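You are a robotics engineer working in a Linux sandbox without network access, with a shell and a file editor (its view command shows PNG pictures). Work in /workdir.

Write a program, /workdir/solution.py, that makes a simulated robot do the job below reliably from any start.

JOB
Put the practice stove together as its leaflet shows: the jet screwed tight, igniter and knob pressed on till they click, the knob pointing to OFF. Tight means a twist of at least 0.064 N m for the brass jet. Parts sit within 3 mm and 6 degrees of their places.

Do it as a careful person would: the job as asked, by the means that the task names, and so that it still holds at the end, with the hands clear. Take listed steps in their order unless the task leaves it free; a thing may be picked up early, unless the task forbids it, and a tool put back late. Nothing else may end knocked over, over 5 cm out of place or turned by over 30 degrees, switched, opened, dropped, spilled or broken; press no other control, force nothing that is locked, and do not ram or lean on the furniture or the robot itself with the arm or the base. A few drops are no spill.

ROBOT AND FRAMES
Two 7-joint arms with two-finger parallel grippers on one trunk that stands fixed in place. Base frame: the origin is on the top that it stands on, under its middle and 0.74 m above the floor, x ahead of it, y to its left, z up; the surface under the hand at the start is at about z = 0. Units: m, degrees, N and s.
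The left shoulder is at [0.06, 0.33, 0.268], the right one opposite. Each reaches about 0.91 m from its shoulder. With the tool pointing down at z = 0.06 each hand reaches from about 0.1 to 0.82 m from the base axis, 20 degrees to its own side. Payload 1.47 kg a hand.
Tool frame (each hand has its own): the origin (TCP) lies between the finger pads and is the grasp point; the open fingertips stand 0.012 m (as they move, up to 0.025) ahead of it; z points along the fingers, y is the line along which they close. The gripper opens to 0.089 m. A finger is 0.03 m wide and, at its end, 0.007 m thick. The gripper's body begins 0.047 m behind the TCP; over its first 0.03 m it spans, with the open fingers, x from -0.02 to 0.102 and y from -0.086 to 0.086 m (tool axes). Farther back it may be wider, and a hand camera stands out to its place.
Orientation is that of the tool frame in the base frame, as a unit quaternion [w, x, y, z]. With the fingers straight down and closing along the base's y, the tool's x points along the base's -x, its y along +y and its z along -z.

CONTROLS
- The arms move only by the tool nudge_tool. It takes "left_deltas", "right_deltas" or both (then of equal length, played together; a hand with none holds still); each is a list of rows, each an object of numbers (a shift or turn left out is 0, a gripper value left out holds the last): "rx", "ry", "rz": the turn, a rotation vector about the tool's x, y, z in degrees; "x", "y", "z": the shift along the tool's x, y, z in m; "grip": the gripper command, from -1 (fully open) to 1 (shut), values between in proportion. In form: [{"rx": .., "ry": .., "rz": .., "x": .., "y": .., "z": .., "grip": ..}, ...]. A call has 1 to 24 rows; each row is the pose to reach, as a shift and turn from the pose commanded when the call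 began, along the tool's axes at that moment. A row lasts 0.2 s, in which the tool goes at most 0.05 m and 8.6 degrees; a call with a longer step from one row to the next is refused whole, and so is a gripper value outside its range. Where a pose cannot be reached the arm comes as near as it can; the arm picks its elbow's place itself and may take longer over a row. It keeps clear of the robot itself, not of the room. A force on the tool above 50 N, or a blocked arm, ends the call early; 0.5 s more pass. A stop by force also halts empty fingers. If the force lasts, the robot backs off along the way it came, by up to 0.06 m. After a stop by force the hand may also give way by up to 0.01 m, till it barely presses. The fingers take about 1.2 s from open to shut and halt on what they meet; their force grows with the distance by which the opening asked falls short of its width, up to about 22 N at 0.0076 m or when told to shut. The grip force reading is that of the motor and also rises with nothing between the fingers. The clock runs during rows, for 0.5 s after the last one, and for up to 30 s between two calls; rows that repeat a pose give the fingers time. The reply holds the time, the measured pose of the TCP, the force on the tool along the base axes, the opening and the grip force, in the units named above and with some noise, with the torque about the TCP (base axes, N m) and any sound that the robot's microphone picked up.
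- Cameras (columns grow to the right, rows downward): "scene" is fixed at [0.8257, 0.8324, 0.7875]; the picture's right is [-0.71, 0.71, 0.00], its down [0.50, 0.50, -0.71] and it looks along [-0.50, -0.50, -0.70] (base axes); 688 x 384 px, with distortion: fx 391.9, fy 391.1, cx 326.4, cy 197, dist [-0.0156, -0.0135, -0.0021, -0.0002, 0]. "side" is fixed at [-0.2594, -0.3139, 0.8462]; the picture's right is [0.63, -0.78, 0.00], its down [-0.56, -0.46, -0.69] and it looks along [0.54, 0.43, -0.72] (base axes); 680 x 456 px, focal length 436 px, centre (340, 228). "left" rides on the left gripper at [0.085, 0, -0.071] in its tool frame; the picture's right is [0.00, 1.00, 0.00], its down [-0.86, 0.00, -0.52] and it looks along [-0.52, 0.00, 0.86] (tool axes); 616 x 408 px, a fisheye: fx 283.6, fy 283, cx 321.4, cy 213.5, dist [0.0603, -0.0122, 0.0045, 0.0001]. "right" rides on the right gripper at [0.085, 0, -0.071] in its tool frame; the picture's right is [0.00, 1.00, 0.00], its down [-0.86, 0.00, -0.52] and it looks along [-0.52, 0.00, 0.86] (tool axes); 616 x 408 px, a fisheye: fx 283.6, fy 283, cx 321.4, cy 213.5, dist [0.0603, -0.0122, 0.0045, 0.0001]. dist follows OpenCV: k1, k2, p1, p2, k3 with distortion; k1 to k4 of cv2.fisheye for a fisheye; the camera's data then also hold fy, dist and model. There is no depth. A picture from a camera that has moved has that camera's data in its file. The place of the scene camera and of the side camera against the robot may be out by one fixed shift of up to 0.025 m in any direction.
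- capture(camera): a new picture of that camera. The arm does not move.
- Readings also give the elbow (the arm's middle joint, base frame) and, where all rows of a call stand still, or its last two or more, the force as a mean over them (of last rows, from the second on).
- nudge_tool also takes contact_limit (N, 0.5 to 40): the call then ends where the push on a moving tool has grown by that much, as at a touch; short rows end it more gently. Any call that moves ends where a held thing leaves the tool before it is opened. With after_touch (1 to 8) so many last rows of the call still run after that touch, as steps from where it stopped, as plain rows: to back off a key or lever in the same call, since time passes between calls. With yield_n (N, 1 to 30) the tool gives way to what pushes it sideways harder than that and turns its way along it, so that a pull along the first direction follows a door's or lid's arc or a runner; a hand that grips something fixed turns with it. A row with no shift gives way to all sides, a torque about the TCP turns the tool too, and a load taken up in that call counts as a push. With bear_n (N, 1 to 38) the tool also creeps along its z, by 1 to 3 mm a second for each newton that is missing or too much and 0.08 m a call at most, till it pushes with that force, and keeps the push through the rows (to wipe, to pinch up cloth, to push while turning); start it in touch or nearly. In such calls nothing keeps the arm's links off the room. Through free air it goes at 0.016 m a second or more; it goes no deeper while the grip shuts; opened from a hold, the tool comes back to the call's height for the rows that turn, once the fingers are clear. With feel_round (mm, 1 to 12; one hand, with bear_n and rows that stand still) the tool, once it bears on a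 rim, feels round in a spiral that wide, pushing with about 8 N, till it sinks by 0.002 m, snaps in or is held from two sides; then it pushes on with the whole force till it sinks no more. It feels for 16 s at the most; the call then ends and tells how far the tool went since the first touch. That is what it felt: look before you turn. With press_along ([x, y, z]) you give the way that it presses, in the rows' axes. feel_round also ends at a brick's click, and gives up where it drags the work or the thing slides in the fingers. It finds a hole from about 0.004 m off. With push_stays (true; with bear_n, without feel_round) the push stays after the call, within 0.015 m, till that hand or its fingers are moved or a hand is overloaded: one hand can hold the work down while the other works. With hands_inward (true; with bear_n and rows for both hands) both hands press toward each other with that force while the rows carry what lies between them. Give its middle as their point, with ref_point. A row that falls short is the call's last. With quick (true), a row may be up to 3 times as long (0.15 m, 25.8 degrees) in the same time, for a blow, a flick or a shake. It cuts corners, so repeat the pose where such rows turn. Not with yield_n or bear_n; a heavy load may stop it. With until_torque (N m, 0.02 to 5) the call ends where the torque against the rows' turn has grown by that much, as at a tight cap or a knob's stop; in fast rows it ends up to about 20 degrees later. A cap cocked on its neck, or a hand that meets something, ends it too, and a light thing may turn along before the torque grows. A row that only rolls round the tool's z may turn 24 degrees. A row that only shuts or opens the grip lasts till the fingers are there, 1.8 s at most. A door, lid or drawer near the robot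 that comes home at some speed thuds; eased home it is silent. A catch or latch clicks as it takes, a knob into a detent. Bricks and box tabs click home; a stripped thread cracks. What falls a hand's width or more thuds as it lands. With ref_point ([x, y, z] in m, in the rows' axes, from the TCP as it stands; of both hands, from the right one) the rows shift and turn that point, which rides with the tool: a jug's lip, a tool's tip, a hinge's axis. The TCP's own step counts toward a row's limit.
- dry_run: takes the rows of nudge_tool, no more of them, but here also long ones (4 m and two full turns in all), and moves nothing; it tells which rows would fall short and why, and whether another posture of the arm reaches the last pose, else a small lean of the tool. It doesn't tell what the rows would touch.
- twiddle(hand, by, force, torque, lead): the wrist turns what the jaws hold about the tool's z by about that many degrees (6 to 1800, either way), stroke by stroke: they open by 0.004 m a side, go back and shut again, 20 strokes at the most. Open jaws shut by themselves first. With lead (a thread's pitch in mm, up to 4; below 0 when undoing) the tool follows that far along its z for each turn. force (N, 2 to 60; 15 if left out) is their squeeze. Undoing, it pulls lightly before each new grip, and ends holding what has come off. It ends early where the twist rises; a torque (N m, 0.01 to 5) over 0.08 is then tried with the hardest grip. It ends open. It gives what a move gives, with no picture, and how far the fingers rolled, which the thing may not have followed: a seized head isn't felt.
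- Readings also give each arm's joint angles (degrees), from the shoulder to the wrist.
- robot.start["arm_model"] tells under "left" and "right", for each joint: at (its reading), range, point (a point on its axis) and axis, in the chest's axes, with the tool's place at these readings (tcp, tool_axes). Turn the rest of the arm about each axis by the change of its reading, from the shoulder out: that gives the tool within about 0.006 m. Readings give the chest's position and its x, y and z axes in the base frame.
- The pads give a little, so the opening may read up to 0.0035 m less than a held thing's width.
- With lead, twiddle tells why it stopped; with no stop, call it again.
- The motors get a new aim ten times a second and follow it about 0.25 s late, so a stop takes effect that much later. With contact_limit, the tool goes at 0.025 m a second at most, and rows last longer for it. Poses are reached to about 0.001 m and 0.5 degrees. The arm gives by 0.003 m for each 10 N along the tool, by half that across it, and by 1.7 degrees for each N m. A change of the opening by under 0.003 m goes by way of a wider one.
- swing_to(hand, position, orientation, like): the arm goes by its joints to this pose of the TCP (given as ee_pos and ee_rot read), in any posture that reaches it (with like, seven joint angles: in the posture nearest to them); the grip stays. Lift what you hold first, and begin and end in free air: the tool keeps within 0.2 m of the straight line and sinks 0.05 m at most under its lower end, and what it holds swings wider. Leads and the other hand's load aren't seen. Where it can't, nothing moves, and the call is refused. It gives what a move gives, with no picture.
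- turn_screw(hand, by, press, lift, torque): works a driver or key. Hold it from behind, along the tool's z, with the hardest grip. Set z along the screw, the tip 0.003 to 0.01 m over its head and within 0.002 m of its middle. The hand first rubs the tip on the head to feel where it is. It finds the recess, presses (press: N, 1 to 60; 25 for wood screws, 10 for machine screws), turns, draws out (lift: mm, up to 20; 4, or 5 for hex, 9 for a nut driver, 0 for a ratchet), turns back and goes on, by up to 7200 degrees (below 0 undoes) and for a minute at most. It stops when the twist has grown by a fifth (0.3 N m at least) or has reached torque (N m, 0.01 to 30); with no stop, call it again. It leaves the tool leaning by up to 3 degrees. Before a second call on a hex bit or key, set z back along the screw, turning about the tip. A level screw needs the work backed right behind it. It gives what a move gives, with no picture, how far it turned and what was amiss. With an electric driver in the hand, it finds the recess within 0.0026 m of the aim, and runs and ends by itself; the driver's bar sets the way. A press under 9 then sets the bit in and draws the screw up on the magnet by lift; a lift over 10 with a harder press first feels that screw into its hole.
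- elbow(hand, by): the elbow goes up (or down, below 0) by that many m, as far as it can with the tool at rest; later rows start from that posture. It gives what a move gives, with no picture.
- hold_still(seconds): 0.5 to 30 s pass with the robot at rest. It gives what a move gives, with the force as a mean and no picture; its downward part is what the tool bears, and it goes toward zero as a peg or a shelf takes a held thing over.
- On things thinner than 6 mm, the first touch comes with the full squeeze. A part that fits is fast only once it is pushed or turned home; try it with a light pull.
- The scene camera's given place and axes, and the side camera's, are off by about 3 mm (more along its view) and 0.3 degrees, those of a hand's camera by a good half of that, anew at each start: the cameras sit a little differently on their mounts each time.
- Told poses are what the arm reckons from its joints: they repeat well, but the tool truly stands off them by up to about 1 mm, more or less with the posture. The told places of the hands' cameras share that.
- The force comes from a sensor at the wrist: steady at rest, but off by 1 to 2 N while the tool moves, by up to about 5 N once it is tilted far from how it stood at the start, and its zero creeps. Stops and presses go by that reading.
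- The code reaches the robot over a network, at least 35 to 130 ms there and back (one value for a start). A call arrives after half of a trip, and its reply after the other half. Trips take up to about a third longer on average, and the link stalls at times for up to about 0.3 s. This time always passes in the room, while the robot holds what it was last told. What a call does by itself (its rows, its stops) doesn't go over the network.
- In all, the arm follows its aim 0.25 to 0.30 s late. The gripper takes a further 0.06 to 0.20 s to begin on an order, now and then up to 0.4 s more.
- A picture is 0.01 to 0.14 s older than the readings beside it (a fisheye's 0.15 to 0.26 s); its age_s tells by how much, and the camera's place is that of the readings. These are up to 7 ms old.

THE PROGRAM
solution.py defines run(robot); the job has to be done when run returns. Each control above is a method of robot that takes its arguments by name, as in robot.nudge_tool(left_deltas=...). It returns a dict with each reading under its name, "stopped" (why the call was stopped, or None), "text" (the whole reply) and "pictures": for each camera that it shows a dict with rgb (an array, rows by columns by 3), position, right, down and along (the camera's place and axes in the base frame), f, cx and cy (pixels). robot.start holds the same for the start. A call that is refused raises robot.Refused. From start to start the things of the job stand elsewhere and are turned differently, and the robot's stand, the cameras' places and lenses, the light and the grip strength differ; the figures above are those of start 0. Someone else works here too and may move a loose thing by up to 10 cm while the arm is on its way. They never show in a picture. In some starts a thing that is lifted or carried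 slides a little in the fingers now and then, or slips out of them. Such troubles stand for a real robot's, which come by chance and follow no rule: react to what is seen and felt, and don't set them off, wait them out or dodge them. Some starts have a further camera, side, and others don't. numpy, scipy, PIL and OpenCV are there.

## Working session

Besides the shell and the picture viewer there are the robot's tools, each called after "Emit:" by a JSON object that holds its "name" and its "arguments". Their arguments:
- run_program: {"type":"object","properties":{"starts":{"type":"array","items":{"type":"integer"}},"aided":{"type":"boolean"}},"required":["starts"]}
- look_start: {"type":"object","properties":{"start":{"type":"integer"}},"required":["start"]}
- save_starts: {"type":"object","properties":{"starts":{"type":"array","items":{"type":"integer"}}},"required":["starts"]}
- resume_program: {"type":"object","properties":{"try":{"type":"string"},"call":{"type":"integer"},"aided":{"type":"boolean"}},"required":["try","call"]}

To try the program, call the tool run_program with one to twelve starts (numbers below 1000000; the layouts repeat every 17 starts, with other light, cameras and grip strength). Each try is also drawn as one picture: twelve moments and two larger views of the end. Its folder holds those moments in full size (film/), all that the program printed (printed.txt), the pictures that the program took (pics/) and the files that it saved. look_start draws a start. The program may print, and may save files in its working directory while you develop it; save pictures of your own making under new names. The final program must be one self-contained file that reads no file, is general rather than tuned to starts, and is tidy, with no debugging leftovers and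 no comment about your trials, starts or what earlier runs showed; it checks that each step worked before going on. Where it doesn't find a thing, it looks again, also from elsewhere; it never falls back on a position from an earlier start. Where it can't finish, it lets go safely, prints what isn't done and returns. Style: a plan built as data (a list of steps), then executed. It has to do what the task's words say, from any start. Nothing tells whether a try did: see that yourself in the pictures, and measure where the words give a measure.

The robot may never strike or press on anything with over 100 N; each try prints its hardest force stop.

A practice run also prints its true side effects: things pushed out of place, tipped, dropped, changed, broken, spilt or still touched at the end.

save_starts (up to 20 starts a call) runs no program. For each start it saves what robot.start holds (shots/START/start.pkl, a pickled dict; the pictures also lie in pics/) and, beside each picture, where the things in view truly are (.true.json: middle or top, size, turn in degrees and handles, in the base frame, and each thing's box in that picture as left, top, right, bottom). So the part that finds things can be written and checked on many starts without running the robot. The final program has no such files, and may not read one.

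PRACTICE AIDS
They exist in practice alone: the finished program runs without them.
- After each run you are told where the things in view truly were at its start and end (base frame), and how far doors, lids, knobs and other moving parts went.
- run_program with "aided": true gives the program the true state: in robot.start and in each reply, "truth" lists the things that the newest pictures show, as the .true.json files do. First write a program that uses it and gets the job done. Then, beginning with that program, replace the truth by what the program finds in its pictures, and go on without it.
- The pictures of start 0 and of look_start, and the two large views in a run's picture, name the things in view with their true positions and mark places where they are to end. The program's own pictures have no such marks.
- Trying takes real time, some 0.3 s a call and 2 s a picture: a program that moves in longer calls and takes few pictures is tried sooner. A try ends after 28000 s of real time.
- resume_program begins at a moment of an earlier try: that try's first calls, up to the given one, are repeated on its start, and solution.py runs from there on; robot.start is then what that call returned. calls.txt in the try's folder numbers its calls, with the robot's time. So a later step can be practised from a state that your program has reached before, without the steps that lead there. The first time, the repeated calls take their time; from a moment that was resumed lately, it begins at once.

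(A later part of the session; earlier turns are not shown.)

Emit:
{"name": "run_program", "arguments": {"starts": [34,35,36,37,38,39,40,41,42,43,44,45], "aided": true}}

```text
start 34: the program did not end by itself; ended at 87 s after 66 calls; force stops 0; side effects: none; picture: runs/018_start34/film.png
truly, at the start (base frame, m): drip ring middle [0.55, 0.65, 0.007], turned -21.0 degrees; burner cup middle [0.24, 0.412, 0.018], turned -177.0 degrees; brass flame ring middle [0.29, 0.647, 0.009], turned 143.0 degrees; flame ring cover middle [0.119, -0.126, 0.006], turned -128.0 degrees; brass crown middle [0.229, -0.073, 0.011], turned -16.0 degrees; crown cap middle [0.268, -0.251, 0.007], turned 71.0 degrees; pan prong middle [0.384, -0.058, 0.044], turned -178.0 degrees; pan prong middle [0.385, -0.108, 0.044], turned -178.0 degrees; pan prong middle [0.387, -0.158, 0.044], turned -178.0 degrees; pan prong middle [0.389, -0.208, 0.044], turned -178.0 degrees; brass jet middle [0.165, 0.201, 0.008], turned -98.0 degrees; spark igniter middle [0.221, 0.5, 0.017], turned 177.0 degrees; stove knob middle [0.115, 0.215, 0.014], turned 119.0 degrees; prong holder middle [0.38, -0.134, 0.018], turned -88.0 degrees; practice stove middle [0.32, 0.174, 0.047], turned -90.0 degrees; stove leaflet middle [0.577, 0.271, 0.133], turned -89.0 degrees
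truly, at the end (base frame, m): drip ring middle [0.55, 0.65, 0.007], turned -21.0 degrees; burner cup middle [0.24, 0.412, 0.018], turned -177.0 degrees; brass flame ring middle [0.29, 0.647, 0.009], turned 143.0 degrees; flame ring cover middle [0.119, -0.126, 0.006], turned -128.0 degrees; brass crown middle [0.229, -0.073, 0.011], turned -16.0 degrees; crown cap middle [0.268, -0.251, 0.007], turned 71.0 degrees; pan prong middle [0.384, -0.058, 0.044], turned -178.0 degrees; pan prong middle [0.385, -0.108, 0.044], turned -178.0 degrees; pan prong middle [0.387, -0.158, 0.044], turned -178.0 degrees; pan prong middle [0.389, -0.208, 0.044], turned -178.0 degrees; brass jet middle [0.165, 0.201, 0.008], turned -98.0 degrees; spark igniter middle [0.221, 0.5, 0.017], turned 177.0 degrees; stove knob middle [0.115, 0.215, 0.014], turned 119.0 degrees; practice stove middle [0.32, 0.174, 0.047], turned -90.0 degrees; stove leaflet middle [0.577, 0.271, 0.133], turned -89.0 degrees; prong holder middle [0.38, -0.134, 0.018], turned -88.0 degrees

start 35: the program did not end by itself; ended at 145 s after 107 calls; force stops 0; side effects: none; picture: runs/018_start35/film.png
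truly, at the start (base frame, m): drip ring middle [0.431, 0.489, 0.007], turned -44.0 degrees; burner cup middle [0.207, 0.36, 0.018], turned 1.0 degrees; brass flame ring middle [0.124, 0.52, 0.009], turned -132.0 degrees; flame ring cover middle [0.167, -0.245, 0.006], turned -89.0 degrees; brass crown middle [0.023, -0.204, 0.011], turned 80.0 degrees; crown cap middle [0.135, -0.405, 0.007], turned 91.0 degrees; pan prong middle [0.42, -0.199, 0.044], turned 173.0 degrees; pan prong middle [0.414, -0.249, 0.044], turned 173.0 degrees; pan prong middle [0.408, -0.298, 0.044], turned 173.0 degrees; pan prong middle [0.403, -0.348, 0.044], turned 173.0 degrees; brass jet middle [-0.004, 0.238, 0.008], turned 53.0 degrees; spark igniter middle [0.35, 0.268, 0.017], turned 172.0 degrees; stove knob middle [0.286, -0.205, 0.014], turned -49.0 degrees; stove leaflet middle [0.504, 0.094, 0.133], turned -92.0 degrees; prong holder middle [0.405, -0.273, 0.018], turned -97.0 degrees; practice stove middle [0.22, 0.074, 0.047], turned -90.0 degrees
truly, at the end (base frame, m): drip ring middle [0.431, 0.489, 0.007], turned -44.0 degrees; burner cup middle [0.207, 0.36, 0.018], turned 1.0 degrees; brass flame ring middle [0.124, 0.52, 0.009], turned -132.0 degrees; flame ring cover middle [0.167, -0.245, 0.006], turned -89.0 degrees; brass crown middle [0.023, -0.204, 0.011], turned 80.0 degrees; crown cap middle [0.135, -0.405, 0.007], turned 91.0 degrees; pan prong middle [0.42, -0.199, 0.044], turned 173.0 degrees; pan prong middle [0.414, -0.249, 0.044], turned 173.0 degrees; pan prong middle [0.408, -0.298, 0.044], turned 173.0 degrees; pan prong middle [0.403, -0.348, 0.044], turned 173.0 degrees; brass jet middle [-0.004, 0.238, 0.008], turned 53.0 degrees; spark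 igniter middle [0.273, 0.13, 0.087], turned -159.0 degrees; stove knob middle [0.286, -0.205, 0.014], turned -49.0 degrees; practice stove middle [0.22, 0.074, 0.047], turned -90.0 degrees; stove leaflet middle [0.504, 0.094, 0.133], turned -92.0 degrees; prong holder middle [0.405, -0.273, 0.018], turned -97.0 degrees

start 36: the program did not end by itself; ended at 124 s after 82 calls; force stops 0; side effects: ring igniter is still touched; picture: runs/018_start36/film.png
truly, at the start (base frame, m): drip ring middle [0.56, 0.471, 0.007], turned 176.0 degrees; burner cup middle [0.276, 0.32, 0.018], turned 13.0 degrees; brass flame ring middle [0.332, 0.475, 0.009], turned -159.0 degrees; flame ring cover middle [0.323, -0.224, 0.006], turned -121.0 degrees; brass crown middle [0.333, -0.368, 0.011], turned 158.0 degrees; crown cap middle [0.379, -0.467, 0.007], turned 112.0 degrees; pan prong middle [0.478, -0.16, 0.044], turned 177.0 degrees; pan prong middle [0.475, -0.21, 0.044], turned 177.0 degrees; pan prong middle [0.472, -0.26, 0.044], turned 177.0 degrees; pan prong middle [0.469, -0.31, 0.044], turned 177.0 degrees; brass jet middle [0.13, 0.237, 0.008], turned -179.0 degrees; spark igniter middle [0.138, 0.399, 0.017], turned 167.0 degrees; stove knob middle [0.09, -0.231, 0.014], turned 113.0 degrees; practice stove middle [0.32, 0.074, 0.047], turned -90.0 degrees; stove leaflet middle [0.577, 0.1, 0.133], turned -89.0 degrees; prong holder middle [0.468, -0.234, 0.018], turned -93.0 degrees
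truly, at the end (base frame, m): drip ring middle [0.56, 0.471, 0.007], turned 176.0 degrees; burner cup middle [0.276, 0.32, 0.018], turned 13.0 degrees; brass flame ring middle [0.332, 0.475, 0.009], turned -159.0 degrees; flame ring cover middle [0.323, -0.224, 0.006], turned -121.0 degrees; brass crown middle [0.333, -0.368, 0.011], turned 158.0 degrees; crown cap middle [0.379, -0.467, 0.007], turned 112.0 degrees; pan prong middle [0.478, -0.16, 0.044], turned 177.0 degrees; pan prong middle [0.475, -0.21, 0.044], turned 177.0 degrees; pan prong middle [0.472, -0.26, 0.044], turned 177.0 degrees; pan prong middle [0.469, -0.31, 0.044], turned 177.0 degrees; brass jet middle [0.13, 0.237, 0.008], turned -179.0 degrees; spark igniter middle [0.187, 0.475, 0.077], turned 167.0 degrees; stove knob middle [0.09, -0.231, 0.014], turned 113.0 degrees; practice stove middle [0.32, 0.074, 0.047], turned -90.0 degrees; prong holder middle [0.468, -0.234, 0.018], turned -93.0 degrees

start 37: the program ran to its end; ended at 845 s after 540 calls; force stops 0; side effects: none; picture: runs/018_start37/film.png
truly, at the start (base frame, m): drip ring middle [0.479, 0.491, 0.007], turned 105.0 degrees; burner cup middle [0.288, 0.356, 0.018], turned -28.0 degrees; brass flame ring middle [0.161, 0.531, 0.009], turned 155.0 degrees; flame ring cover middle [0.316, -0.237, 0.006], turned -1.0 degrees; brass crown middle [0.48, -0.078, 0.011], turned -76.0 degrees; crown cap middle [0.429, -0.431, 0.007], turned -51.0 degrees; pan prong middle [0.476, -0.17, 0.044], turned 180.0 degrees; pan prong middle [0.476, -0.22, 0.044], turned 180.0 degrees; pan prong middle [0.476, -0.27, 0.044], turned 180.0 degrees; pan prong middle [0.476, -0.32, 0.044], turned 180.0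 degrees; brass jet middle [0.481, 0.124, 0.008], turned 38.0 degrees; spark igniter middle [0.443, 0.341, 0.017], turned 157.0 degrees; stove knob middle [0.193, -0.307, 0.014], turned -161.0 degrees; practice stove middle [0.32, 0.074, 0.047], turned -90.0 degrees; prong holder middle [0.47, -0.245, 0.018], turned -90.0 degrees; stove leaflet middle [0.629, 0.1, 0.133], turned -90.0 degrees
truly, at the end (base frame, m): drip ring middle [0.319, 0.13, 0.077], turned 46.0 degrees; burner cup middle [0.327, 0.13, 0.088], turned -90.0 degrees; brass flame ring middle [0.32, 0.13, 0.097], turned 156.0 degrees; flame ring cover middle [0.319, 0.13, 0.106], turned 60.0 degrees; brass crown middle [0.319, 0.13, 0.11], turned -45.0 degrees; crown cap middle [0.319, 0.129, 0.122], turned -50.0 degrees; pan prong middle [0.376, 0.073, 0.106], turned -45.0 degrees; pan prong middle [0.263, 0.073, 0.107], turned -135.0 degrees; pan prong middle [0.264, 0.187, 0.106], turned 135.0 degrees; pan prong middle [0.377, 0.187, 0.106], turned 45.0 degrees; brass jet middle [0.32, 0.13, 0.078], turned 30.0 degrees; spark igniter middle [0.373, 0.13, 0.087], turned 128.0 degrees; stove knob middle [0.193, -0.307, 0.014], turned -161.0 degrees; prong holder middle [0.468, -0.245, 0.018], turned -90.0 degrees
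knob: the hand finds no way to it
knob: the hand finds no way to it
knob: the hand finds no way to it
knob: the hand finds no way to it
knob: the hand finds no way to it
knob: the hand finds no way to it
knob: the hand finds no way to it
knob: the hand finds no way to it
SKIPPED knob the knob could not be put in place
Not done: knob

start 38: the program ran to its end; ended at 1685 s after 1107 calls; force stops 0; side effects: none; picture: runs/018_start38/film.png
truly, at the start (base frame, m): drip ring middle [0.488, 0.512, 0.007], turned 97.0 degrees; burner cup middle [0.306, 0.386, 0.018], turned -156.0 degrees; brass flame ring middle [0.169, 0.551, 0.009], turned 101.0 degrees; flame ring cover middle [0.297, -0.168, 0.006], turned 93.0 degrees; brass crown middle [0.227, -0.372, 0.011], turned 102.0 degrees; crown cap middle [0.147, 0.163, 0.007], turned -163.0 degrees; pan prong middle [0.55, -0.162, 0.044], turned 177.0 degrees; pan prong middle [0.547, -0.212, 0.044], turned 177.0 degrees; pan prong middle [0.544, -0.262, 0.044], turned 177.0 degrees; pan prong middle [0.541, -0.312, 0.044], turned 177.0 degrees; brass jet middle [0.139, 0.414, 0.008], turned -172.0 degrees; spark igniter middle [0.164, 0.271, 0.017], turned -160.0 degrees; stove knob middle [0.057, -0.126, 0.014], turned -40.0 degrees; practice stove middle [0.32, 0.074, 0.047], turned -90.0 degrees; stove leaflet middle [0.63, 0.103, 0.133], turned -91.0 degrees; prong holder middle [0.539, -0.237, 0.018], turned -93.0 degrees
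truly, at the end (base frame, m): drip ring middle [0.319, 0.13, 0.077], turned 65.0 degrees; burner cup middle [0.313, 0.132, 0.088], turned 71.0 degrees; brass flame ring middle [0.32, 0.129, 0.097], turned -84.0 degrees; flame ring cover middle [0.32, 0.129, 0.106], turned 62.0 degrees; brass crown middle [0.319, 0.13, 0.11], turned -167.0 degrees; crown cap middle [0.319, 0.131, 0.122], turned 167.0 degrees; pan prong middle [0.377, 0.073, 0.107], turned -45.0 degrees; pan prong middle [0.263, 0.073, 0.107], turned -135.0 degrees; pan prong middle [0.543, -0.262, 0.044], turned 177.0 degrees; pan prong middle [0.377, 0.187, 0.106], turned 45.0 degrees; spark igniter middle [0.164, 0.271, 0.017], turned -160.0 degrees; stove knob middle [0.32, -0.02, 0.086], turned -90.0 degrees
igniter: the fingers met something on their way down
igniter: the fingers met something on their way down
igniter: the fingers met something on their way down
igniter: the fingers met something on their way down
igniter: the fingers met something on their way down
igniter: the fingers met something on their way down
igniter: the fingers met something on their way down
igniter: the fingers met something on their way down
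SKIPPED igniter the igniter could not be put in place
burner cup: the part slipped out of the fingers
flame ring: the part slipped out of the fingers
flame ring: it is not where it was
pan prong 2: the part slipped out of the fingers
pan prong 2: the fingers did not close on it
pan prong 2: the fingers did not close on it
pan prong 2: it is not where it was
pan prong 2: the fingers did not close on it
pan prong 2: it is not where it was
pan prong 2: the fingers did not close on it
pan prong 2: the fingers did not close on it
SKIPPED pan prong 2 the pan prong 2 could not be put in place
Not done: igniter, pan prong 2

start 39: the program ran to its end; ended at 914 s after 577 calls; force stops 0; side effects: none; picture: runs/018_start39/film.png
truly, at the start (base frame, m): drip ring middle [0.398, 0.58, 0.007], turned -101.0 degrees; burner cup middle [0.32, 0.334, 0.018], turned 13.0 degrees; brass flame ring middle [0.143, 0.517, 0.009], turned 98.0 degrees; flame ring cover middle [0.196, -0.2, 0.006], turned -86.0 degrees; brass crown middle [0.485, -0.012, 0.011], turned 33.0 degrees; crown cap middle [0.376, -0.454, 0.007], turned -20.0 degrees; pan prong middle [0.476, -0.163, 0.044], turned -178.0 degrees; pan prong middle [0.478, -0.213, 0.044], turned -178.0 degrees; pan prong middle [0.48, -0.263, 0.044], turned -178.0 degrees; pan prong middle [0.482, -0.313, 0.044], turned -178.0 degrees; brass jet middle [0.096, 0.143, 0.008], turned -58.0 degrees; spark igniter middle [0.216, 0.321, 0.017], turned 130.0 degrees; stove knob middle [0.124, 0.012, 0.014], turned 99.0 degrees; practice stove middle [0.32, 0.075, 0.047], turned -90.0 degrees; prong holder middle [0.473, -0.238, 0.018], turned -88.0 degrees; stove leaflet middle [0.635, 0.126,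 0.133], turned -89.0 degrees
truly, at the end (base frame, m): drip ring middle [0.32, 0.13, 0.077], turned -101.0 degrees; burner cup middle [0.327, 0.129, 0.088], turned -89.0 degrees; brass flame ring middle [0.32, 0.129, 0.097], turned -51.0 degrees; flame ring cover middle [0.321, 0.128, 0.106], turned -25.0 degrees; brass crown middle [0.32, 0.129, 0.11], turned 34.0 degrees; crown cap middle [0.32, 0.13, 0.122], turned -20.0 degrees; pan prong middle [0.377, 0.073, 0.106], turned -45.0 degrees; pan prong middle [0.264, 0.073, 0.106], turned -135.0 degrees; pan prong middle [0.263, 0.187, 0.106], turned 135.0 degrees; pan prong middle [0.377, 0.187, 0.106], turned 45.0 degrees; brass jet middle [0.32, 0.13, 0.078], turned -119.0 degrees; spark igniter middle [0.373, 0.13, 0.087], turned 68.0 degrees; stove knob middle [0.32, -0.02, 0.086], turned -89.0 degrees; prong holder middle [0.472, -0.238, 0.018], turned -88.0 degrees
The stove is put together.

start 40: the program ran to its end; ended at 934 s after 595 calls; force stops 0; side effects: none; picture: runs/018_start40/film.png
truly, at the start (base frame, m): drip ring middle [0.447, 0.488, 0.007], turned -162.0 degrees; burner cup middle [0.27, 0.33, 0.018], turned 4.0 degrees; brass flame ring middle [0.186, 0.49, 0.009], turned 176.0 degrees; flame ring cover middle [0.352, -0.219, 0.006], turned 119.0 degrees; brass crown middle [0.097, -0.149, 0.011], turned 90.0 degrees; crown cap middle [0.187, -0.22, 0.007], turned 148.0 degrees; pan prong middle [0.488, -0.155, 0.044], turned -175.0 degrees; pan prong middle [0.493, -0.204, 0.044], turned -175.0 degrees; pan prong middle [0.497, -0.254, 0.044], turned -175.0 degrees; pan prong middle [0.501, -0.304, 0.044], turned -175.0 degrees; brass jet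 middle [0.471, 0.143, 0.008], turned 39.0 degrees; spark igniter middle [0.34, 0.328, 0.017], turned 177.0 degrees; stove knob middle [0.184, -0.143, 0.014], turned 178.0 degrees; practice stove middle [0.32, 0.074, 0.047], turned -90.0 degrees; prong holder middle [0.489, -0.23, 0.018], turned -85.0 degrees; stove leaflet middle [0.63, 0.105, 0.133], turned -90.0 degrees
truly, at the end (base frame, m): drip ring middle [0.32, 0.129, 0.077], turned -162.0 degrees; burner cup middle [0.327, 0.13, 0.088], turned -90.0 degrees; brass flame ring middle [0.32, 0.13, 0.097], turned -151.0 degrees; flame ring cover middle [0.319, 0.129, 0.106], turned 149.0 degrees; brass crown middle [0.32, 0.13, 0.11], turned 30.0 degrees; crown cap middle [0.321, 0.13, 0.122], turned -92.0 degrees; pan prong middle [0.377, 0.073, 0.106], turned -45.0 degrees; pan prong middle [0.263, 0.073, 0.107], turned -135.0 degrees; pan prong middle [0.264, 0.187, 0.106], turned 135.0 degrees; pan prong middle [0.377, 0.187, 0.106], turned 45.0 degrees; spark igniter middle [0.373, 0.13, 0.087], turned 116.0 degrees; stove knob middle [0.32, -0.02, 0.086], turned -90.0 degrees; prong holder middle [0.487, -0.23, 0.018], turned -85.0 degrees
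The stove is put together.

start 41: the program ran to its end; ended at 931 s after 588 calls; force stops 0; side effects: none; picture: runs/018_start41/film.png
truly, at the start (base frame, m): drip ring middle [0.558, 0.414, 0.007], turned -58.0 degrees; burner cup middle [0.362, 0.238, 0.018], turned 96.0 degrees; brass flame ring middle [0.211, 0.452, 0.009], turned 153.0 degrees; flame ring cover middle [0.009, -0.188, 0.006], turned -99.0 degrees; brass crown middle [0.381, -0.416, 0.011], turned 25.0 degrees; crown cap middle [0.225, -0.261, 0.007], turned -8.0 degrees; pan prong middle [0.499, -0.264, 0.044], turned -178.0 degrees; pan prong middle [0.501, -0.314, 0.044], turned -178.0 degrees; pan prong middle [0.502, -0.364, 0.044], turned -178.0 degrees; pan prong middle [0.504, -0.414, 0.044], turned -178.0 degrees; brass jet middle [0.46, 0.123, 0.008], turned 83.0 degrees; spark igniter middle [0.205, 0.275, 0.017], turned -135.0 degrees; stove knob middle [0.261, -0.347, 0.014], turned -134.0 degrees; practice stove middle [0.32, -0.025, 0.047], turned -90.0 degrees; prong holder middle [0.495, -0.339, 0.018], turned -88.0 degrees; stove leaflet middle [0.632, 0.003, 0.133], turned -89.0 degrees
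truly, at the end (base frame, m): drip ring middle [0.319, 0.031, 0.077], turned -88.0 degrees; burner cup middle [0.327, 0.029, 0.088], turned -89.0 degrees; brass flame ring middle [0.32, 0.029, 0.097], turned 34.0 degrees; flame ring cover middle [0.32, 0.03, 0.106], turned 112.0 degrees; brass crown middle [0.32, 0.03, 0.11], turned 26.0 degrees; crown cap middle [0.32, 0.031, 0.122], turned 52.0 degrees; pan prong middle [0.377, -0.027, 0.106], turned -45.0 degrees; pan prong middle [0.263, -0.027, 0.106], turned -135.0 degrees; pan prong middle [0.263, 0.087, 0.106], turned 135.0 degrees; pan prong middle [0.377, 0.087, 0.106], turned 45.0 degrees; spark igniter middle [0.373, 0.03, 0.087], turned -75.0 degrees; stove knob middle [0.32, -0.12, 0.086], turned -90.0 degrees; prong holder middle [0.494, -0.339, 0.018], turned -88.0 degrees
knob: it is not where it was
The stove is put together.

start 42: the program ran to its end; ended at 1020 s after 647 calls; force stops 0; side effects: none; picture: runs/018_start42/film.png
truly, at the start (base frame, m): drip ring middle [0.456, 0.404, 0.007], turned -73.0 degrees; burner cup middle [0.261, 0.285, 0.018], turned -9.0 degrees; brass flame ring middle [0.233, 0.485, 0.009], turned 163.0 degrees; flame ring cover middle [0.312, -0.233, 0.006], turned -74.0 degrees; brass crown middle [0.322, -0.44, 0.011], turned 151.0 degrees; crown cap middle [0.201, -0.334, 0.007], turned 107.0 degrees; pan prong middle [0.458, -0.233, 0.044], turned -150.0 degrees; pan prong middle [0.484, -0.276, 0.044], turned -150.0 degrees; pan prong middle [0.509, -0.319, 0.044], turned -150.0 degrees; pan prong middle [0.534, -0.363, 0.044], turned -150.0 degrees; brass jet middle [0.12, -0.015, 0.008], turned 95.0 degrees; spark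 igniter middle [0.122, 0.103, 0.017], turned 69.0 degrees; stove knob middle [0.098, -0.196, 0.014], turned 56.0 degrees; stove leaflet middle [0.554, 0.051, 0.133], turned -90.0 degrees; practice stove middle [0.27, 0.024, 0.047], turned -90.0 degrees; prong holder middle [0.491, -0.301, 0.018], turned -60.0 degrees
truly, at the end (base frame, m): drip ring middle [0.27, 0.08, 0.077], turned -101.0 degrees; burner cup middle [0.277, 0.08, 0.088], turned -90.0 degrees; brass flame ring middle [0.269, 0.08, 0.097], turned 76.0 degrees; flame ring cover middle [0.27, 0.079, 0.106], turned -13.0 degrees; brass crown middle [0.27, 0.08, 0.11], turned -146.0 degrees; crown cap middle [0.27, 0.08, 0.122], turned 108.0 degrees; pan prong middle [0.327, 0.022, 0.107], turned -45.0 degrees; pan prong middle [0.213, 0.023, 0.107], turned -135.0 degrees; pan prong middle [0.213, 0.136, 0.106], turned 135.0 degrees; pan prong middle [0.327, 0.136, 0.106], turned 45.0 degrees; brass jet middle [0.27, 0.08, 0.078], turned -120.0 degrees; spark igniter middle [0.323, 0.08, 0.087], turned 40.0 degrees; stove knob middle [0.27, -0.07, 0.086], turned -90.0 degrees; prong holder middle [0.49, -0.302, 0.018], turned -60.0 degrees
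crown: it is not where it was
crown cap: the fingers met something on their way down
crown cap: the fingers met something on their way down
crown cap: the fingers met something on their way down
The stove is put together.

start 43: the program ran to its end; ended at 403 s after 215 calls; force stops 0; side effects: ring drip is still touched; picture: runs/018_start43/film.png
truly, at the start (base frame, m): drip ring middle [0.464, 0.519, 0.007], turned -164.0 degrees; burner cup middle [0.276, 0.36, 0.018], turned -14.0 degrees; brass flame ring middle [0.165, 0.484, 0.009], turned 2.0 degrees; flame ring cover middle [0.076, -0.134, 0.006], turned 0.0 degrees; brass crown middle [0.379, -0.17, 0.011], turned -141.0 degrees; crown cap middle [0.302, -0.283, 0.007], turned 114.0 degrees; pan prong middle [0.523, -0.172, 0.044], turned 176.0 degrees; pan prong middle [0.52, -0.222, 0.044], turned 176.0 degrees; pan prong middle [0.517, -0.272, 0.044], turned 176.0 degrees; pan prong middle [0.513, -0.322, 0.044], turned 176.0 degrees; brass jet middle [0.133, 0.198, 0.008], turned -57.0 degrees; spark igniter middle [0.308, 0.273, 0.017], turned 143.0 degrees; stove knob middle [0.175, -0.18, 0.014], turned 9.0 degrees; prong holder middle [0.512, -0.246, 0.018], turned -94.0 degrees; practice stove middle [0.32, 0.074, 0.047], turned -90.0 degrees; stove leaflet middle [0.614, 0.107, 0.133], turned -86.0 degrees
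truly, at the end (base frame, m): drip ring middle [0.238, 0.451, 0.283], turned 24.0 degrees; burner cup middle [0.276, 0.36, 0.018], turned -14.0 degrees; brass flame ring middle [0.165, 0.484, 0.009], turned 2.0 degrees; flame ring cover middle [0.076, -0.134, 0.006], turned 0.0 degrees; brass crown middle [0.379, -0.17, 0.011], turned -141.0 degrees; crown cap middle [0.302, -0.283, 0.007], turned 114.0 degrees; pan prong middle [0.523, -0.172, 0.044], turned 176.0 degrees; pan prong middle [0.52, -0.222, 0.044], turned 176.0 degrees; pan prong middle [0.517, -0.272, 0.044], turned 176.0 degrees; pan prong middle [0.513, -0.322, 0.044], turned 176.0 degrees; brass jet middle [0.32, 0.13, 0.078], turned 120.0 degrees; spark igniter middle [0.373, 0.13, 0.087], turned 144.0 degrees; stove knob middle [0.175, -0.18, 0.014], turned 9.0 degrees; prong holder middle [0.512, -0.246, 0.018], turned -94.0 degrees
drip ring: it does not go into its seat
SKIPPED drip ring it does not go into its seat
Giving up: it does not go into its seat
Not done: drip ring, burner cup, flame ring, flame ring cover, crown, crown cap, pan prong 1, pan prong 2, pan prong 3, pan prong 4, knob

start 44: the program ran to its end; ended at 663 s after 413 calls; force stops 0; side effects: ring prong4 is still touched; picture: runs/018_start44/film.png
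truly, at the start (base frame, m): drip ring middle [0.543, 0.405, 0.007], turned 154.0 degrees; burner cup middle [0.262, 0.228, 0.018], turned -127.0 degrees; brass flame ring middle [0.233, 0.45, 0.009], turned -126.0 degrees; flame ring cover middle [0.353, -0.406, 0.006], turned -147.0 degrees; brass crown middle [0.564, -0.506, 0.011], turned -1.0 degrees; crown cap middle [0.151, -0.039, 0.007], turned 114.0 degrees; pan prong middle [0.52, -0.281, 0.044], turned 180.0 degrees; pan prong middle [0.52, -0.331, 0.044], turned 180.0 degrees; pan prong middle [0.52, -0.381, 0.044], turned 180.0 degrees; pan prong middle [0.519, -0.431, 0.044], turned 180.0 degrees; brass jet middle [0.353, 0.332, 0.008], turned -153.0 degrees; spark igniter middle [0.426, 0.18, 0.017], turned 46.0 degrees; stove knob middle [0.41, -0.261, 0.014], turned -175.0 degrees; stove leaflet middle [0.602, -0.017, 0.133], turned -83.0 degrees; practice stove middle [0.32, -0.026, 0.047], turned -90.0 degrees; prong holder middle [0.513, -0.356, 0.018], turned -90.0 degrees
truly, at the end (base frame, m): drip ring middle [0.32, 0.029, 0.08], turned 123.0 degrees; burner cup middle [0.327, 0.03, 0.088], turned -89.0 degrees; brass flame ring middle [0.319, 0.029, 0.097], turned 114.0 degrees; flame ring cover middle [0.319, 0.029, 0.106], turned -28.0 degrees; brass crown middle [0.32, 0.03, 0.11], turned 56.0 degrees; crown cap middle [0.32, 0.03, 0.122], turned 114.0 degrees; pan prong middle [0.52, -0.281, 0.044], turned 180.0 degrees; pan prong middle [0.52, -0.331, 0.044], turned 180.0 degrees; pan prong middle [0.519, -0.381, 0.044], turned 180.0 degrees; pan prong middle [0.325, -0.492, 0.246], turned -127.0 degrees; brass jet middle [0.32, 0.03, 0.078], turned 121.0 degrees; spark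 igniter middle [0.373, 0.03, 0.087], turned 16.0 degrees; stove knob middle [0.41, -0.261, 0.014], turned -175.0 degrees; prong holder middle [0.513, -0.356, 0.018], turned -90.0 degrees
jet: it is not where it was
pan prong 1: the right arm does not reach its aim
SKIPPED pan prong 1 the right arm does not reach its aim
Giving up: the right arm does not reach its aim
Not done: pan prong 1, pan prong 2, pan prong 3, pan prong 4, knob

start 45: the program ran to its end; ended at 502 s after 287 calls; force stops 0; side effects: ring mixer is still touched; picture: runs/018_start45/film.png
truly, at the start (base frame, m): drip ring middle [0.577, 0.613, 0.007], turned 92.0 degrees; burner cup middle [0.062, 0.504, 0.018], turned 107.0 degrees; brass flame ring middle [0.337, 0.481, 0.009], turned 82.0 degrees; flame ring cover middle [0.253, -0.068, 0.006], turned 13.0 degrees; brass crown middle [0.459, -0.303, 0.011], turned -64.0 degrees; crown cap middle [0.144, -0.142, 0.007], turned 148.0 degrees; pan prong middle [0.529, -0.072, 0.044], turned 168.0 degrees; pan prong middle [0.518, -0.121, 0.044], turned 168.0 degrees; pan prong middle [0.507, -0.17, 0.044], turned 168.0 degrees; pan prong middle [0.496, -0.219, 0.044], turned 168.0 degrees; brass jet middle [0.129, 0.152, 0.008], turned -3.0 degrees; spark igniter middle [0.415, 0.372, 0.017], turned -141.0 degrees; stove knob middle [0.109, 0.039, 0.014], turned 70.0 degrees; prong holder middle [0.506, -0.144, 0.018], turned -102.0 degrees; practice stove middle [0.32, 0.174, 0.047], turned -90.0 degrees; stove leaflet middle [0.588, 0.227, 0.133], turned -90.0 degrees
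truly, at the end (base frame, m): drip ring middle [0.32, 0.229, 0.077], turned 92.0 degrees; burner cup middle [0.3, 0.499, 0.279], turned 125.0 degrees; brass flame ring middle [0.337, 0.481, 0.009], turned 82.0 degrees; flame ring cover middle [0.253, -0.068, 0.006], turned 13.0 degrees; brass crown middle [0.459, -0.303, 0.011], turned -64.0 degrees; crown cap middle [0.144, -0.142, 0.007], turned 148.0 degrees; pan prong middle [0.529, -0.072, 0.044], turned 168.0 degrees; pan prong middle [0.518, -0.121, 0.044], turned 168.0 degrees; pan prong middle [0.507, -0.17, 0.044], turned 168.0 degrees; pan prong middle [0.496, -0.219, 0.044], turned 168.0 degrees; brass jet middle [0.32, 0.23, 0.078], turned -61.0 degrees; spark igniter middle [0.373, 0.23, 0.087], turned -172.0 degrees; stove knob middle [0.109, 0.039, 0.014], turned 70.0 degrees; practice stove middle [0.32, 0.174, 0.047], turned -90.0 degrees; stove leaflet middle [0.588, 0.227, 0.133], turned -90.0 degrees
burner cup: it is not where it was
burner cup: it does not go into its seat
SKIPPED burner cup it does not go into its seat
Giving up: it does not go into its seat
Not done: burner cup, flame ring, flame ring cover, crown, crown cap, pan prong 1, pan prong 2, pan prong 3, pan prong 4, knob
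```

```bash
cd /workdir; cat /tmp/h1a.txt; for s in 34 35 36; do echo "--- $s"; tail -5 runs/018_start$s/log.txt | cut -c1-200; tail -3 runs/018_start$s/printed.txt | cut -c1-300; tail -2 runs/018_start$s/calls.txt | cut -c1-200; done; grep -H "end, real" runs/018_*/log.txt
```

```text
2 25s l[lean 30 from [138. 399.]]10/3 l5/7 |lF[lean 15 from [130. 237.]]14/7 l5/4 |l12/9 |r1/5 |l0/6 |r1/4 |r0/8 |r1/7 |r2/5 |r5/7 |r0/5 |r0/3 |r[lean 30 from [  90. -231.]]10/6 r0/5 
3 23s l5/3 |r[lean 0 from [481. 124.]]17/8 r3/5 |l0/6 |l0/3 |l0/8 |r0/5 |r0/3 |r0/6 |r2/5 |r5/7 |r0/5 |r0/3 |rF[lean 0 from [ 193. -307.]]24/9 l0/4 
4 19s lF[lean 15 from [164. 271.]]14/4 l5/2 |lF[lean 15 from [139. 414.]]9/2 l5/6 |l0/6 |l0/4 |l0/8 |l1/5 |rF9/8 |r1/6 |r1/5 |r5/8 |r0/5 |r0/3 |l0/4 
5 17s r22/7 |r1/6 |l0/6 |l0/4 |l0/8 |l1/4 |r0/3 |r1/7 |r2/5 |r5/7 |r0/5 |r0/3 |r[lean 0 from [124.  12.]]14/5 r0/3 
6 25s l5/3 |l[lean 0 from [471. 143.]]14/3 l5/4 |l0/6 |r1/5 |l0/7 |r1/5 |r[lean 15 from [  97. -149.]]10/4 r0/4 |l[lean 15 from [ 187. -220.]]8/2 l1/5 |r2/5 |r5/7 |r0/5 |r0/3 |l0/2 
7 11s lF7/6 |r5/4 |l0/6 |l0/4 |l0/8 |rF10/13 |r0/6 |l1/4 |r0/4 |r5/7 |r0/5 |r0/3 |l0/6 
8 17s r0/3 |l[lean 8 from [120. -15.]]21/9 l5/8 |l12/5 |r1/5 |l0/8 |r1/5 |r0/6 |rF8/6 |r12/7 |r12/7 |r0/6 |l1/5 |rF8/11 
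9 12s r0/4 |lF7/11 |l5/5 |r0/6 |l0/4 |l5/4 |r1/4 |r0/5 |r1/5 |r5/7 |r0/5 |r0/3 |l0/3 
10 13s r5/5 |l5/4 |l0/6 |r5/6 |l0/7 |r1/6 |r5/7 |r1/3 |r0/4 |r5/8 |r0/5 |r0/3 |r0/2 
11 21s l5/3 |r5/6 |l7/7 |lF[lean 0 from [ 69. 506.]]22/6 l0/4 |l0/4 |l1/4 |r2/6 |l0/4 |l6/9 |r5/7 |r0/4 |r5/4 |l[lean 15 from [109.  39.]]11/3 l0/3 
12 13s r0/4 |r5/4 |l1/7 |l0/4 |l0/6 |r0/4 |l0/3 |rF6/6 |r5/7 |r5/8 |r1/5 |r0/3 |r1/4 
13 23s l[lean 30 from [148. 392.]]10/3 l5/8 |l[lean 15 from [233. 410.]]10/3 l5/6 |l5/5 |l0/4 |l0/6 |r1/5 |r1/5 |l1/7 |r1/5 |r5/7 |r0/5 |r0/3 |rF1/10 
14 12s l1/4 |l5/4 |l1/7 |r0/4 |lF7/6 |r0/5 |l2/5 |rF7/6 |r0/6 |r5/8 |r0/5 |r0/3 |r12/4 
15 34s l5/5 |l5/4 |l0/6 |r1/5 |l0/8 |l2/5 |rF1/9 |l1/7 |r2/5 |r5/7 |r0/5 |r0/3 |l0/2 
16 58s r[lean 30 from [105.  14.]]8/1 r0/3 |r3/6 |l0/4 |r1/3 |l2/4 |r0/6 |l1/4 |l[lean 8 from [  79. -140.]]8/2 l0/3 |r0/4 |r5/7 |r0/5 |r0/3 |l0/3 
--- 34
[34 40s] fixture leaflet True ['0.55/741'] [480.1 269.1]
[34 40s] fixture prong holder True [] [ 378. -134.]
[50 63s] calibrated right [-0.6 -2.5  3.4] [319.6 229.8] 0.02
[66 87s] calibrated left [-0.5  0.  -1.1] [319.9 229. ] -0.19
[66 87s] fixture leaflet True ['0.58/742'] [478.9 268. ]
65 87.3 s hold_still
66 87.4 s capture
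--- 35
[98 135s]  insert True [-0.1 -0.5 -0.1]
[107 145s]  stove ['0.95/254'] [220.4 129.3] -0.17
[107 145s] PRINT igniter: 0.6 mm and 0.0 degrees from its place [0.  0.2 0.6] -2.7776322656270994e-18 0.7792207792207793
[107 145s]  inspected ['0.95/254', '0.78/77'] | truth-est [-0.4  0.8  0. ] tilt 0 vs 0.0
[107 145s] ===== jet real 350
106 145.4 s hold_still
107 145.5 s capture
--- 36
[70 105s]  refine 017_igniter_pick True ['0.77/26'] [139.9 400.1   0. ] | truth-est [-1.9 -1.1  0. ] tilt 0 vs 0.0
[70 105s]  plan left spot [210. 520.] from [139.9 400.1   0. ] q [-35. -35.   0. 171.  -3.  74.  -4.] lean 30
[70 105s] slow plan 34
[75 116s]  refine 018_igniter_pick True ['0.00/0'] [139.9 400.1   0. ] | truth-est [-1.9 -1.1  0. ] tilt 0 vs 0.0
[80 121s]  grip 019_igniter_pick ['0.87/23', '0.87/23'] open 12.7 moved in tool [-1.9 -0.1  0.5] [-0.  -1.2 -0. ] | truth-est [-1.1  0.1 -0.5] tilt 0 vs 1.2
81 122.5 s swing_to
82 123.5 s swing_to
runs/018_start37/log.txt:[532 845s] end, real 1635
runs/018_start38/log.txt:[1107 1685s] end, real 2892
runs/018_start39/log.txt:[577 914s] end, real 1873
runs/018_start40/log.txt:[595 934s] end, real 1864
runs/018_start41/log.txt:[588 931s] end, real 2012
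runs/018_start42/log.txt:[647 1020s] end, real 2159
runs/018_start43/log.txt:[215 403s] end, real 892
runs/018_start44/log.txt:[413 663s] end, real 1318
runs/018_start45/log.txt:[287 502s] end, real 1094
```

```bash
cd /workdir && free -m; nproc; cat /sys/fs/cgroup/memory.max /sys/fs/cgroup/memory.peak /sys/fs/cgroup/memory.events 2>/dev/null; dmesg 2>/dev/null | tail -5; for s in 34 35 36 37 38 39 40 41 42 43 44 45; do echo $s $(stat -c %y runs/018_start$s/start.pkl | cut -c12-19) $(stat -c %y runs/018_start$s/log.txt | cut -c12-19) $(ls runs/018_start$s/*.pkl | wc -l); done; ls -la runs/018_start34 | head; df -h /workdir | tail -1; du -sh runs; ps aux | head -20
```

```text
               total        used        free      shared  buff/cache   available
Mem:            3984         283        3788          13          74        3701
Swap:              0           0           0
2
34 21:50:54 21:53:52 17
35 21:50:13 21:56:04 23
36 21:50:15 21:55:07 20
37 21:51:43 22:18:58 89
38 21:50:58 22:39:10 217
39 21:50:57 22:22:10 99
40 21:51:49 22:22:53 103
41 21:50:13 22:23:44 100
42 21:50:14 22:26:13 110
43 21:51:49 22:06:41 36
44 21:50:58 22:12:56 73
45 21:51:47 22:10:01 50
total 7112
drwxr-xr-x  4 agent agent    4096 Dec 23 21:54 .
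drwxr-xr-x 50 agent agent    4096 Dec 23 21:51 ..
-rw-r--r--  1 agent agent  277531 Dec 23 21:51 001_survey_look_over.pkl
-rw-r--r--  1 agent agent  337006 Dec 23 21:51 002_survey_look_over.pkl
-rw-r--r--  1 agent agent  356396 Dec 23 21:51 003_survey_look_over.pkl
-rw-r--r--  1 agent agent  318793 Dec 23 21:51 004_survey_look_over.pkl
-rw-r--r--  1 agent agent  381399 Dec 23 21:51 005_survey_look_over.pkl
-rw-r--r--  1 agent agent  389685 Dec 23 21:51 006_survey_look_over.pkl
-rw-r--r--  1 agent agent  398853 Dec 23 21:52 007_survey_look_over.pkl
/dev/vda        252G  3.4G   78G   5% /
1.9G	runs
USER       PID %CPU %MEM    VSZ   RSS TTY      STAT START   TIME COMMAND
root         1  0.3  0.3  65480 13292 ?        S<Ll 18:42   0:59 /process_api --firecracker-init --addr 0.0.0.0:2024 --max-ws-buffer-size 32768 --block-local-connections --log-vsock-port 5002 --control-vsock-port 5001 --listen-vsock-port 2024 --tcp-readiness-only --auth-required
root         2  0.0  0.0      0     0 ?        S    18:42   0:00 [kthreadd]
root         3  0.0  0.0      0     0 ?        S    18:42   0:00 [pool_workqueue_release]
root         4  0.0  0.0      0     0 ?        I<   18:42   0:00 [kworker/R-rcu_gp]
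root         5  0.0  0.0      0     0 ?        I<   18:42   0:00 [kworker/R-sync_wq]
root         6  0.0  0.0      0     0 ?        I<   18:42   0:00 [kworker/R-kvfree_rcu_reclaim]
root         7  0.0  0.0      0     0 ?        I<   18:42   0:00 [kworker/R-slub_flushwq]
root         8  0.0  0.0      0     0 ?        I<   18:42   0:00 [kworker/R-netns]
root        10  0.0  0.0      0     0 ?        I<   18:42   0:00 [kworker/0:0H-kblockd]
root        13  0.0  0.0      0     0 ?        I<   18:42   0:00 [kworker/R-mm_percpu_wq]
root        14  0.0  0.0      0     0 ?        S    18:42   0:00 [ksoftirqd/0]
root        15  0.0  0.0      0     0 ?        I    18:42   0:02 [rcu_preempt]
root        16  0.0  0.0      0     0 ?        S    18:42   0:00 [rcu_exp_par_gp_kthread_worker/0]
root        17  0.0  0.0      0     0 ?        S    18:42   0:00 [rcu_exp_gp_kthread_worker]
root        18  0.0  0.0      0     0 ?        S    18:42   0:00 [migration/0]
root        19  0.0  0.0      0     0 ?        I<   18:42   0:00 [kworker/R-vmap_drain]
root        20  0.0  0.0      0     0 ?        I<   18:42   0:00 [kworker/R-vmap_drain_helpers]
root        21  0.0  0.0      0     0 ?        S    18:42   0:00 [cpuhp/0]
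root        22  0.0  0.0      0     0 ?        S    18:42   0:00 [cpuhp/1]
```

```bash
cd /workdir; sed -n '/===== burner cup/,/===== flame ring cover/p' runs/018_start38/log.txt | cut -c1-300; sed -n '/===== pan prong 2/,/===== pan prong 3/p' runs/018_start38/log.txt | cut -c1-400 | head -24
```

```text
[264 508s] ===== burner cup real 994
[264 508s]  plan left seat from [300. 394.   0.] q [-15. -35.   0. 170.  -0.  45.  15.] lean 0
[269 516s]  refine 049_burner-cup_pick True ['0.83/420'] [304.2 393.5   0. ] | truth-est [-4.9  7.5  0.2] tilt 0 vs 0.0
[269 516s]  plan left seat from [304.2 393.5   0. ] q [-15. -34.   0. 169.  -0.  44.  44.] lean 0
[274 524s]  refine 050_burner-cup_pick True ['0.79/417'] [304.7 394.1   0. ] | truth-est [-4.2  7.7  0.2] tilt 0 vs 0.0
[279 529s]  grip 051_burner-cup_pick ['0.20/381', '0.28/382'] open 26.8 moved in tool [0. 0. 0.] [0. 0. 0.] | truth-est [-2.2  3.6 -0.1] tilt 0 vs 0.0
[281 533s]     swing_to {} stopped (left hand): the held thing left the tool; the commanded pose is now the measured one ['heard: thud']
[281 533s]   DROP at [346.3 271.7 181.9] open 0.0 clock: 533.2 / left_ee_pos: [0.3463, 0.2717, 0.1819] / left_ee_rot: [0.0, 0.921, -0.39, 0.001] / left_force: [-0.2, -0.2, 0.1] / left_torque: [0.03, -0.04, 0.0] / left_opening: 0.0 / left_gripper_force: 21.2 / left_joint angles: [11.6, -33.2, -0.2, 1
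[281 533s] PRINT burner cup: the part slipped out of the fingers
[293 552s]   TRUTH [([0.33, 0.318, 0.018], [0.088, 0.102, 0.036], 0, 132.0)]
[293 552s]  find True [336.3 324.7   0. ] | truth-est [2.2 0.3 0.2] tilt 0 vs 0.0
[293 552s]  plan left seat from [336.3 324.7   0. ] q [   1.  -27.    0.  165.    0.   42. -104.] lean 0
[297 558s]  refine 055_burner-cup_pick True ['0.93/414'] [336.2 322.7   0. ] | truth-est [-13.6   4.1   0.2] tilt 0 vs 0.0
[297 558s]  plan left seat from [336.2 322.7   0. ] q [  2. -27.   0. 165.   0.  42. -80.] lean 0
[302 565s]  refine 056_burner-cup_pick True ['0.84/418'] [336.3 322.6   0. ] | truth-est [-13.7   3.9   0.2] tilt 0 vs 0.0
[307 571s]  grip 057_burner-cup_pick ['0.16/382', '0.44/388'] open 26.8 moved in tool [ 4.2 -4.1 -0.3] [-0.8  5.   5.5] | truth-est [-10.7   3.7  -0.3] tilt 0 vs 5.1
[313 576s]  grip 058_burner-cup_bring ['0.62/384', '0.48/378'] open 26.4 moved in tool [-3.9 -1.1  2.2] [ 1.  -5.  -0.9] | truth-est [-14.1   2.   -0.1] tilt 1 vs 0.6
[313 576s]  stove ['1.00/115'] [320.7 130.2] 0.10
[316 583s]     nudge_tool {'contact_limit': 3} stopped in row 19 (left hand): the force on the tool changed by as much as was asked; the commanded pose now lies on the row's lin []
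[317 584s]  insert True [-0.3 -0.5  0.9]
[326 595s]  stove ['0.96/298'] [320.7 130.3] 0.06
[326 595s] PRINT burner cup: 0.4 mm and 0.3 degrees from its place [ 0.3  0.1 -0.3] 1.3086105010740134 0.7006578947368421
[326 595s]  inspected ['0.96/298', '0.70/912'] | truth-est [-13.7   1.7   0.3] tilt 0 vs 0.0
[326 595s] ===== flame ring real 1155
[326 595s]  plan left seat from [168. 553.   0.] q [-57. -28.   0. 168.  -0.  40.  33.] lean 0
[332 603s]  refine 061_flame-ring_pick True ['0.90/263'] [169.6 551.7   0. ] | truth-est [-0.6 -0.7  0.4] tilt 0 vs 0.0
[332 603s]  plan left seat from [169.6 551.7   0. ] q [-57. -28.   0. 168.  -0.  40.  33.] lean 0
[337 610s]  refine 062_flame-ring_pick True ['0.67/303'] [169.4 551.6   0. ] | truth-est [-0.4 -0.6  0.4] tilt 0 vs 0.0
[342 616s]  grip 063_flame-ring_pick ['0.78/267', '0.78/267'] open 18.7 moved in tool [-0.4  0.4  0.7] [-0.1 -0.2 -0.2] | truth-est [0.3 0.  1.2] tilt 0 vs 0.5
[346 620s]     swing_to {} stopped (left hand): the held thing left the tool; the commanded pose is now the measured one []
[346 620s]   DROP at [330.1 411.   95. ] open 0.0 clock: 620.3 / left_ee_pos: [0.3301, 0.411, 0.095] / left_ee_rot: [0.0, 0.99, 0.144, 0.003] / left_force: [-0.1, -0.2, 0.6] / left_torque: [0.02, -0.03, 0.01] / left_opening: 0.0 / left_gripper_force: 21.9 / left_joint angles: [-16.3, -24.4, -0.5, 16
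[346 620s] PRINT flame ring: the part slipped out of the fingers
[358 638s]   TRUTH [([0.312, 0.465, 0.009], [0.092, 0.092, 0.018], 0, 36.0)]
[358 638s]  find True [314.1 467.    0. ] | truth-est [-2.1 -2.   0.4] tilt 0 vs 0.0
[358 638s]  plan left seat from [314.1 467.    0. ] q [-28. -32.   0. 170.  -0.  42. -88.] lean 0
[362 643s]  refine 067_flame-ring_pick True ['0.92/265'] [313.1 465.5   0. ] | truth-est [-1.1 -0.5  0.4] tilt 0 vs 0.0
[362 643s]  plan left seat from [313.1 465.5   0. ] q [-28. -32.   0. 170.  -0.  42. -88.] lean 0
[365 649s]     nudge_tool {'contact_limit': 4} stopped in row 13 (left hand): the force on the tool changed by as much as was asked; the commanded pose now lies on the row's lin []
[367 650s]  refine 068_flame-ring_pick False ['0.02/304'] [313.1 465.5   0. ] | truth-est [-45.1 -72.5   0.4] tilt 0 vs 0.0
[367 650s] PRINT flame ring: it is not where it was
[378 665s]   TRUTH [([0.268, 0.393, 0.009], [0.092, 0.092, 0.018], 0, 36.0)]
[378 665s]  find True [267.1 392.5   0. ] | truth-est [0.9 0.5 0.4] tilt 0 vs 0.0
[378 665s]  plan left seat from [267.1 392.5   0. ] q [-19. -32.   0. 170.  -0.  42. 101.] lean 0
[382 670s]  refine 072_flame-ring_pick True ['0.96/266'] [268.4 393.5   0. ] | truth-est [-0.4 -0.5  0.4] tilt 0 vs 0.0
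[382 670s]  plan left seat from [268.4 393.5   0. ] q [-19. -31.   0. 170.  -0.  42. 101.] lean 0
[387 678s]  refine 073_flame-ring_pick True ['0.79/312'] [268.1 393.6   0. ] | truth-est [-0.1 -0.6  0.4] tilt 0 vs 0.0
[392 683s]  grip 074_flame-ring_pick ['0.66/273', '0.66/272'] open 19.1 moved in tool [-0.8  0.8 -0. ] [-0.1 -1.1 -0.2] | truth-est [-0.2 -0.4  0.8] tilt 0 vs 1.1
[399 690s]  grip 075_flame-ring_bring ['0.72/268', '0.72/268'] open 19.1 moved in tool [ 0.4 -1.  -0.2] [-0.2  1.   0.1] | truth-est [0.5 0.2 0.1] tilt 0 vs 0.4
[399 690s]  stove ['1.00/108'] [320.5 130.2] 0.08
[403 696s]     nudge_tool {'contact_limit': 3} stopped in row 12 (left hand): the force on the tool changed by as much as was asked; the commanded pose now lies on the row's lin []
[404 697s]  insert True [ 0.3 -0.8  1.2]
[413 708s]  stove ['0.95/292'] [320.6 130.3] 0.07
[413 708s] PRINT flame ring: 1.0 mm and 0.1 degrees from its place [-0.7  0.7  0.2] 1.3556764897464586e-05 0.8283828382838284
[413 708s]  inspected ['0.95/292', '0.83/606'] | truth-est [-1.6 -0.3  0.4] tilt 0 vs 0.0
[413 708s] ===== flame ring cover real 1348
[566 935s] ===== pan prong 2 real 1740
[566 935s]  plan right seat from [ 507.7 -259.7    7.8] q [  8.   6.   0. 124.   0.  52.  11.] lean 0
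[571 942s]  refine 102_pan-prong-2_pick True ['0.88/160'] [ 511.1 -259.7    7.7] | truth-est [ 0.5 -0.4  1.5] tilt 2 vs 2.0
[571 942s]  plan right seat from [ 511.1 -259.7    7.7] q [  8.   7.   0. 123.   0.  53.  11.] lean 0
[576 949s]  refine 103_pan-prong-2_pick True ['0.87/201'] [ 510.8 -259.8    7.7] | truth-est [ 0.7 -0.3  1.5] tilt 2 vs 2.0
[579 954s]     nudge_tool {} stopped in row 7 (right hand): the held thing left the tool; the commanded pose is now the measured one []
[579 954s]   DROP at [ 521.1 -261.   139.4] open 0.0 clock: 953.5 / left_ee_pos: [0.3072, 0.5028, 0.3083] / left_ee_rot: [0.0, 0.887, -0.462, 0.001] / left_force: [-0.2, 0.0, 0.2] / left_torque: [-0.01, -0.05, 0.0] / left_opening: 0.0889 / left_gripper_force: 0.0 / left_joint angles: [-33.8, -35.1, -0.9, 135.1, -0.4, 79.9, -89.4] / left_elbow: [-0.045, 0.261, 0.538] / 
[579 954s] PRINT pan prong 2: the part slipped out of the fingers
[591 971s]   TRUTH [([0.549, -0.162, 0.044], [0.083, 0.01, 0.074], 2, 176.0), ([0.546, -0.212, 0.044], [0.083, 0.01, 0.074], 2, 176.0), ([0.543, -0.262, 0.044], [0.083, 0.01, 0.074], 2, 177.0), ([0.377, 0.187, 0.107], [0.083, 0.01, 0.074], 1, 45.0)]
[591 971s]  find False  
[640 1036s]   TRUTH [([0.549, -0.162, 0.044], [0.083, 0.01, 0.074], 2, 176.0), ([0.546, -0.212, 0.044], [0.083, 0.01, 0.074], 2, 176.0), ([0.543, -0.262, 0.044], [0.083, 0.01, 0.074], 2, 177.0), ([0.377, 0.187, 0.107], [0.083, 0.01, 0.074], 1, 45.0)]
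[640 1036s]  find True [ 363. -554.    0.] | truth-est [-211.2 -292.     8.1] tilt 2 vs 0.0
[640 1036s]  plan right seat from [ 363. -554.    0.] q [-37. -12.   0. 145.  -0.  46. 143.] lean 0
[645 1051s]  refine 119_pan-prong-2_pick True ['0.20/164'] [ 350.6 -542.4    0. ] | truth-est [-265.1 -246.8    8.1] tilt 2 vs 0.0
[645 1051s]  plan right seat from [ 350.6 -542.4    0. ] q [-37. -15.   0. 148.  -0.  47. 134.] lean 0
[650 1058s]  refine 120_pan-prong-2_pick True ['0.26/204'] [ 350.6 -542.4    0. ] | truth-est [-265.1 -246.8    8.1] tilt 2 vs 0.0
[652 1060s] PRINT pan prong 2: the fingers did not close on it
[664 1076s]   TRUTH [([0.549, -0.162, 0.044], [0.083, 0.01, 0.074], 2, 176.0), ([0.546, -0.212, 0.044], [0.083, 0.01, 0.074], 2, 176.0), ([0.543, -0.262, 0.044], [0.083, 0.01, 0.074], 2, 177.0), ([0.377, 0.187, 0.107], [0.083, 0.01, 0.074], 1, 45.0)]
[664 1076s]  find False  
[713 1136s]   TRUTH [([0.549, -0.162, 0.044], [0.083, 0.01, 0.074], 2, 176.0), ([0.546, -0.212, 0.044], [0.083, 0.01, 0.074], 2, 176.0), ([0.543, -0.262, 0.044], [0.083, 0.01, 0.074], 2, 177.0), ([0.377, 0.187, 0.107], [0.083, 0.01, 0.074], 1, 45.0)]
[713 1136s]  find True [ 306. -554.    0.] | truth-est [205.8 292.    8.1] tilt 2 vs 0.0
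[713 1136s]  plan right seat from [ 306. -554.    0.] q [-41. -18.   0. 151.  -0.  47. -41.] lean 0
[719 1148s]  refine 136_pan-prong-2_pick True ['0.25/164'] [ 319.6 -543.4    0. ] | truth-est [145.4 312.9   8.1] tilt 2 vs 0.0
[719 1148s]  plan right seat from [ 319.6 -543.4    0. ] q [-39. -17.   0. 150.  -0.  47. -30.] lean 0
```

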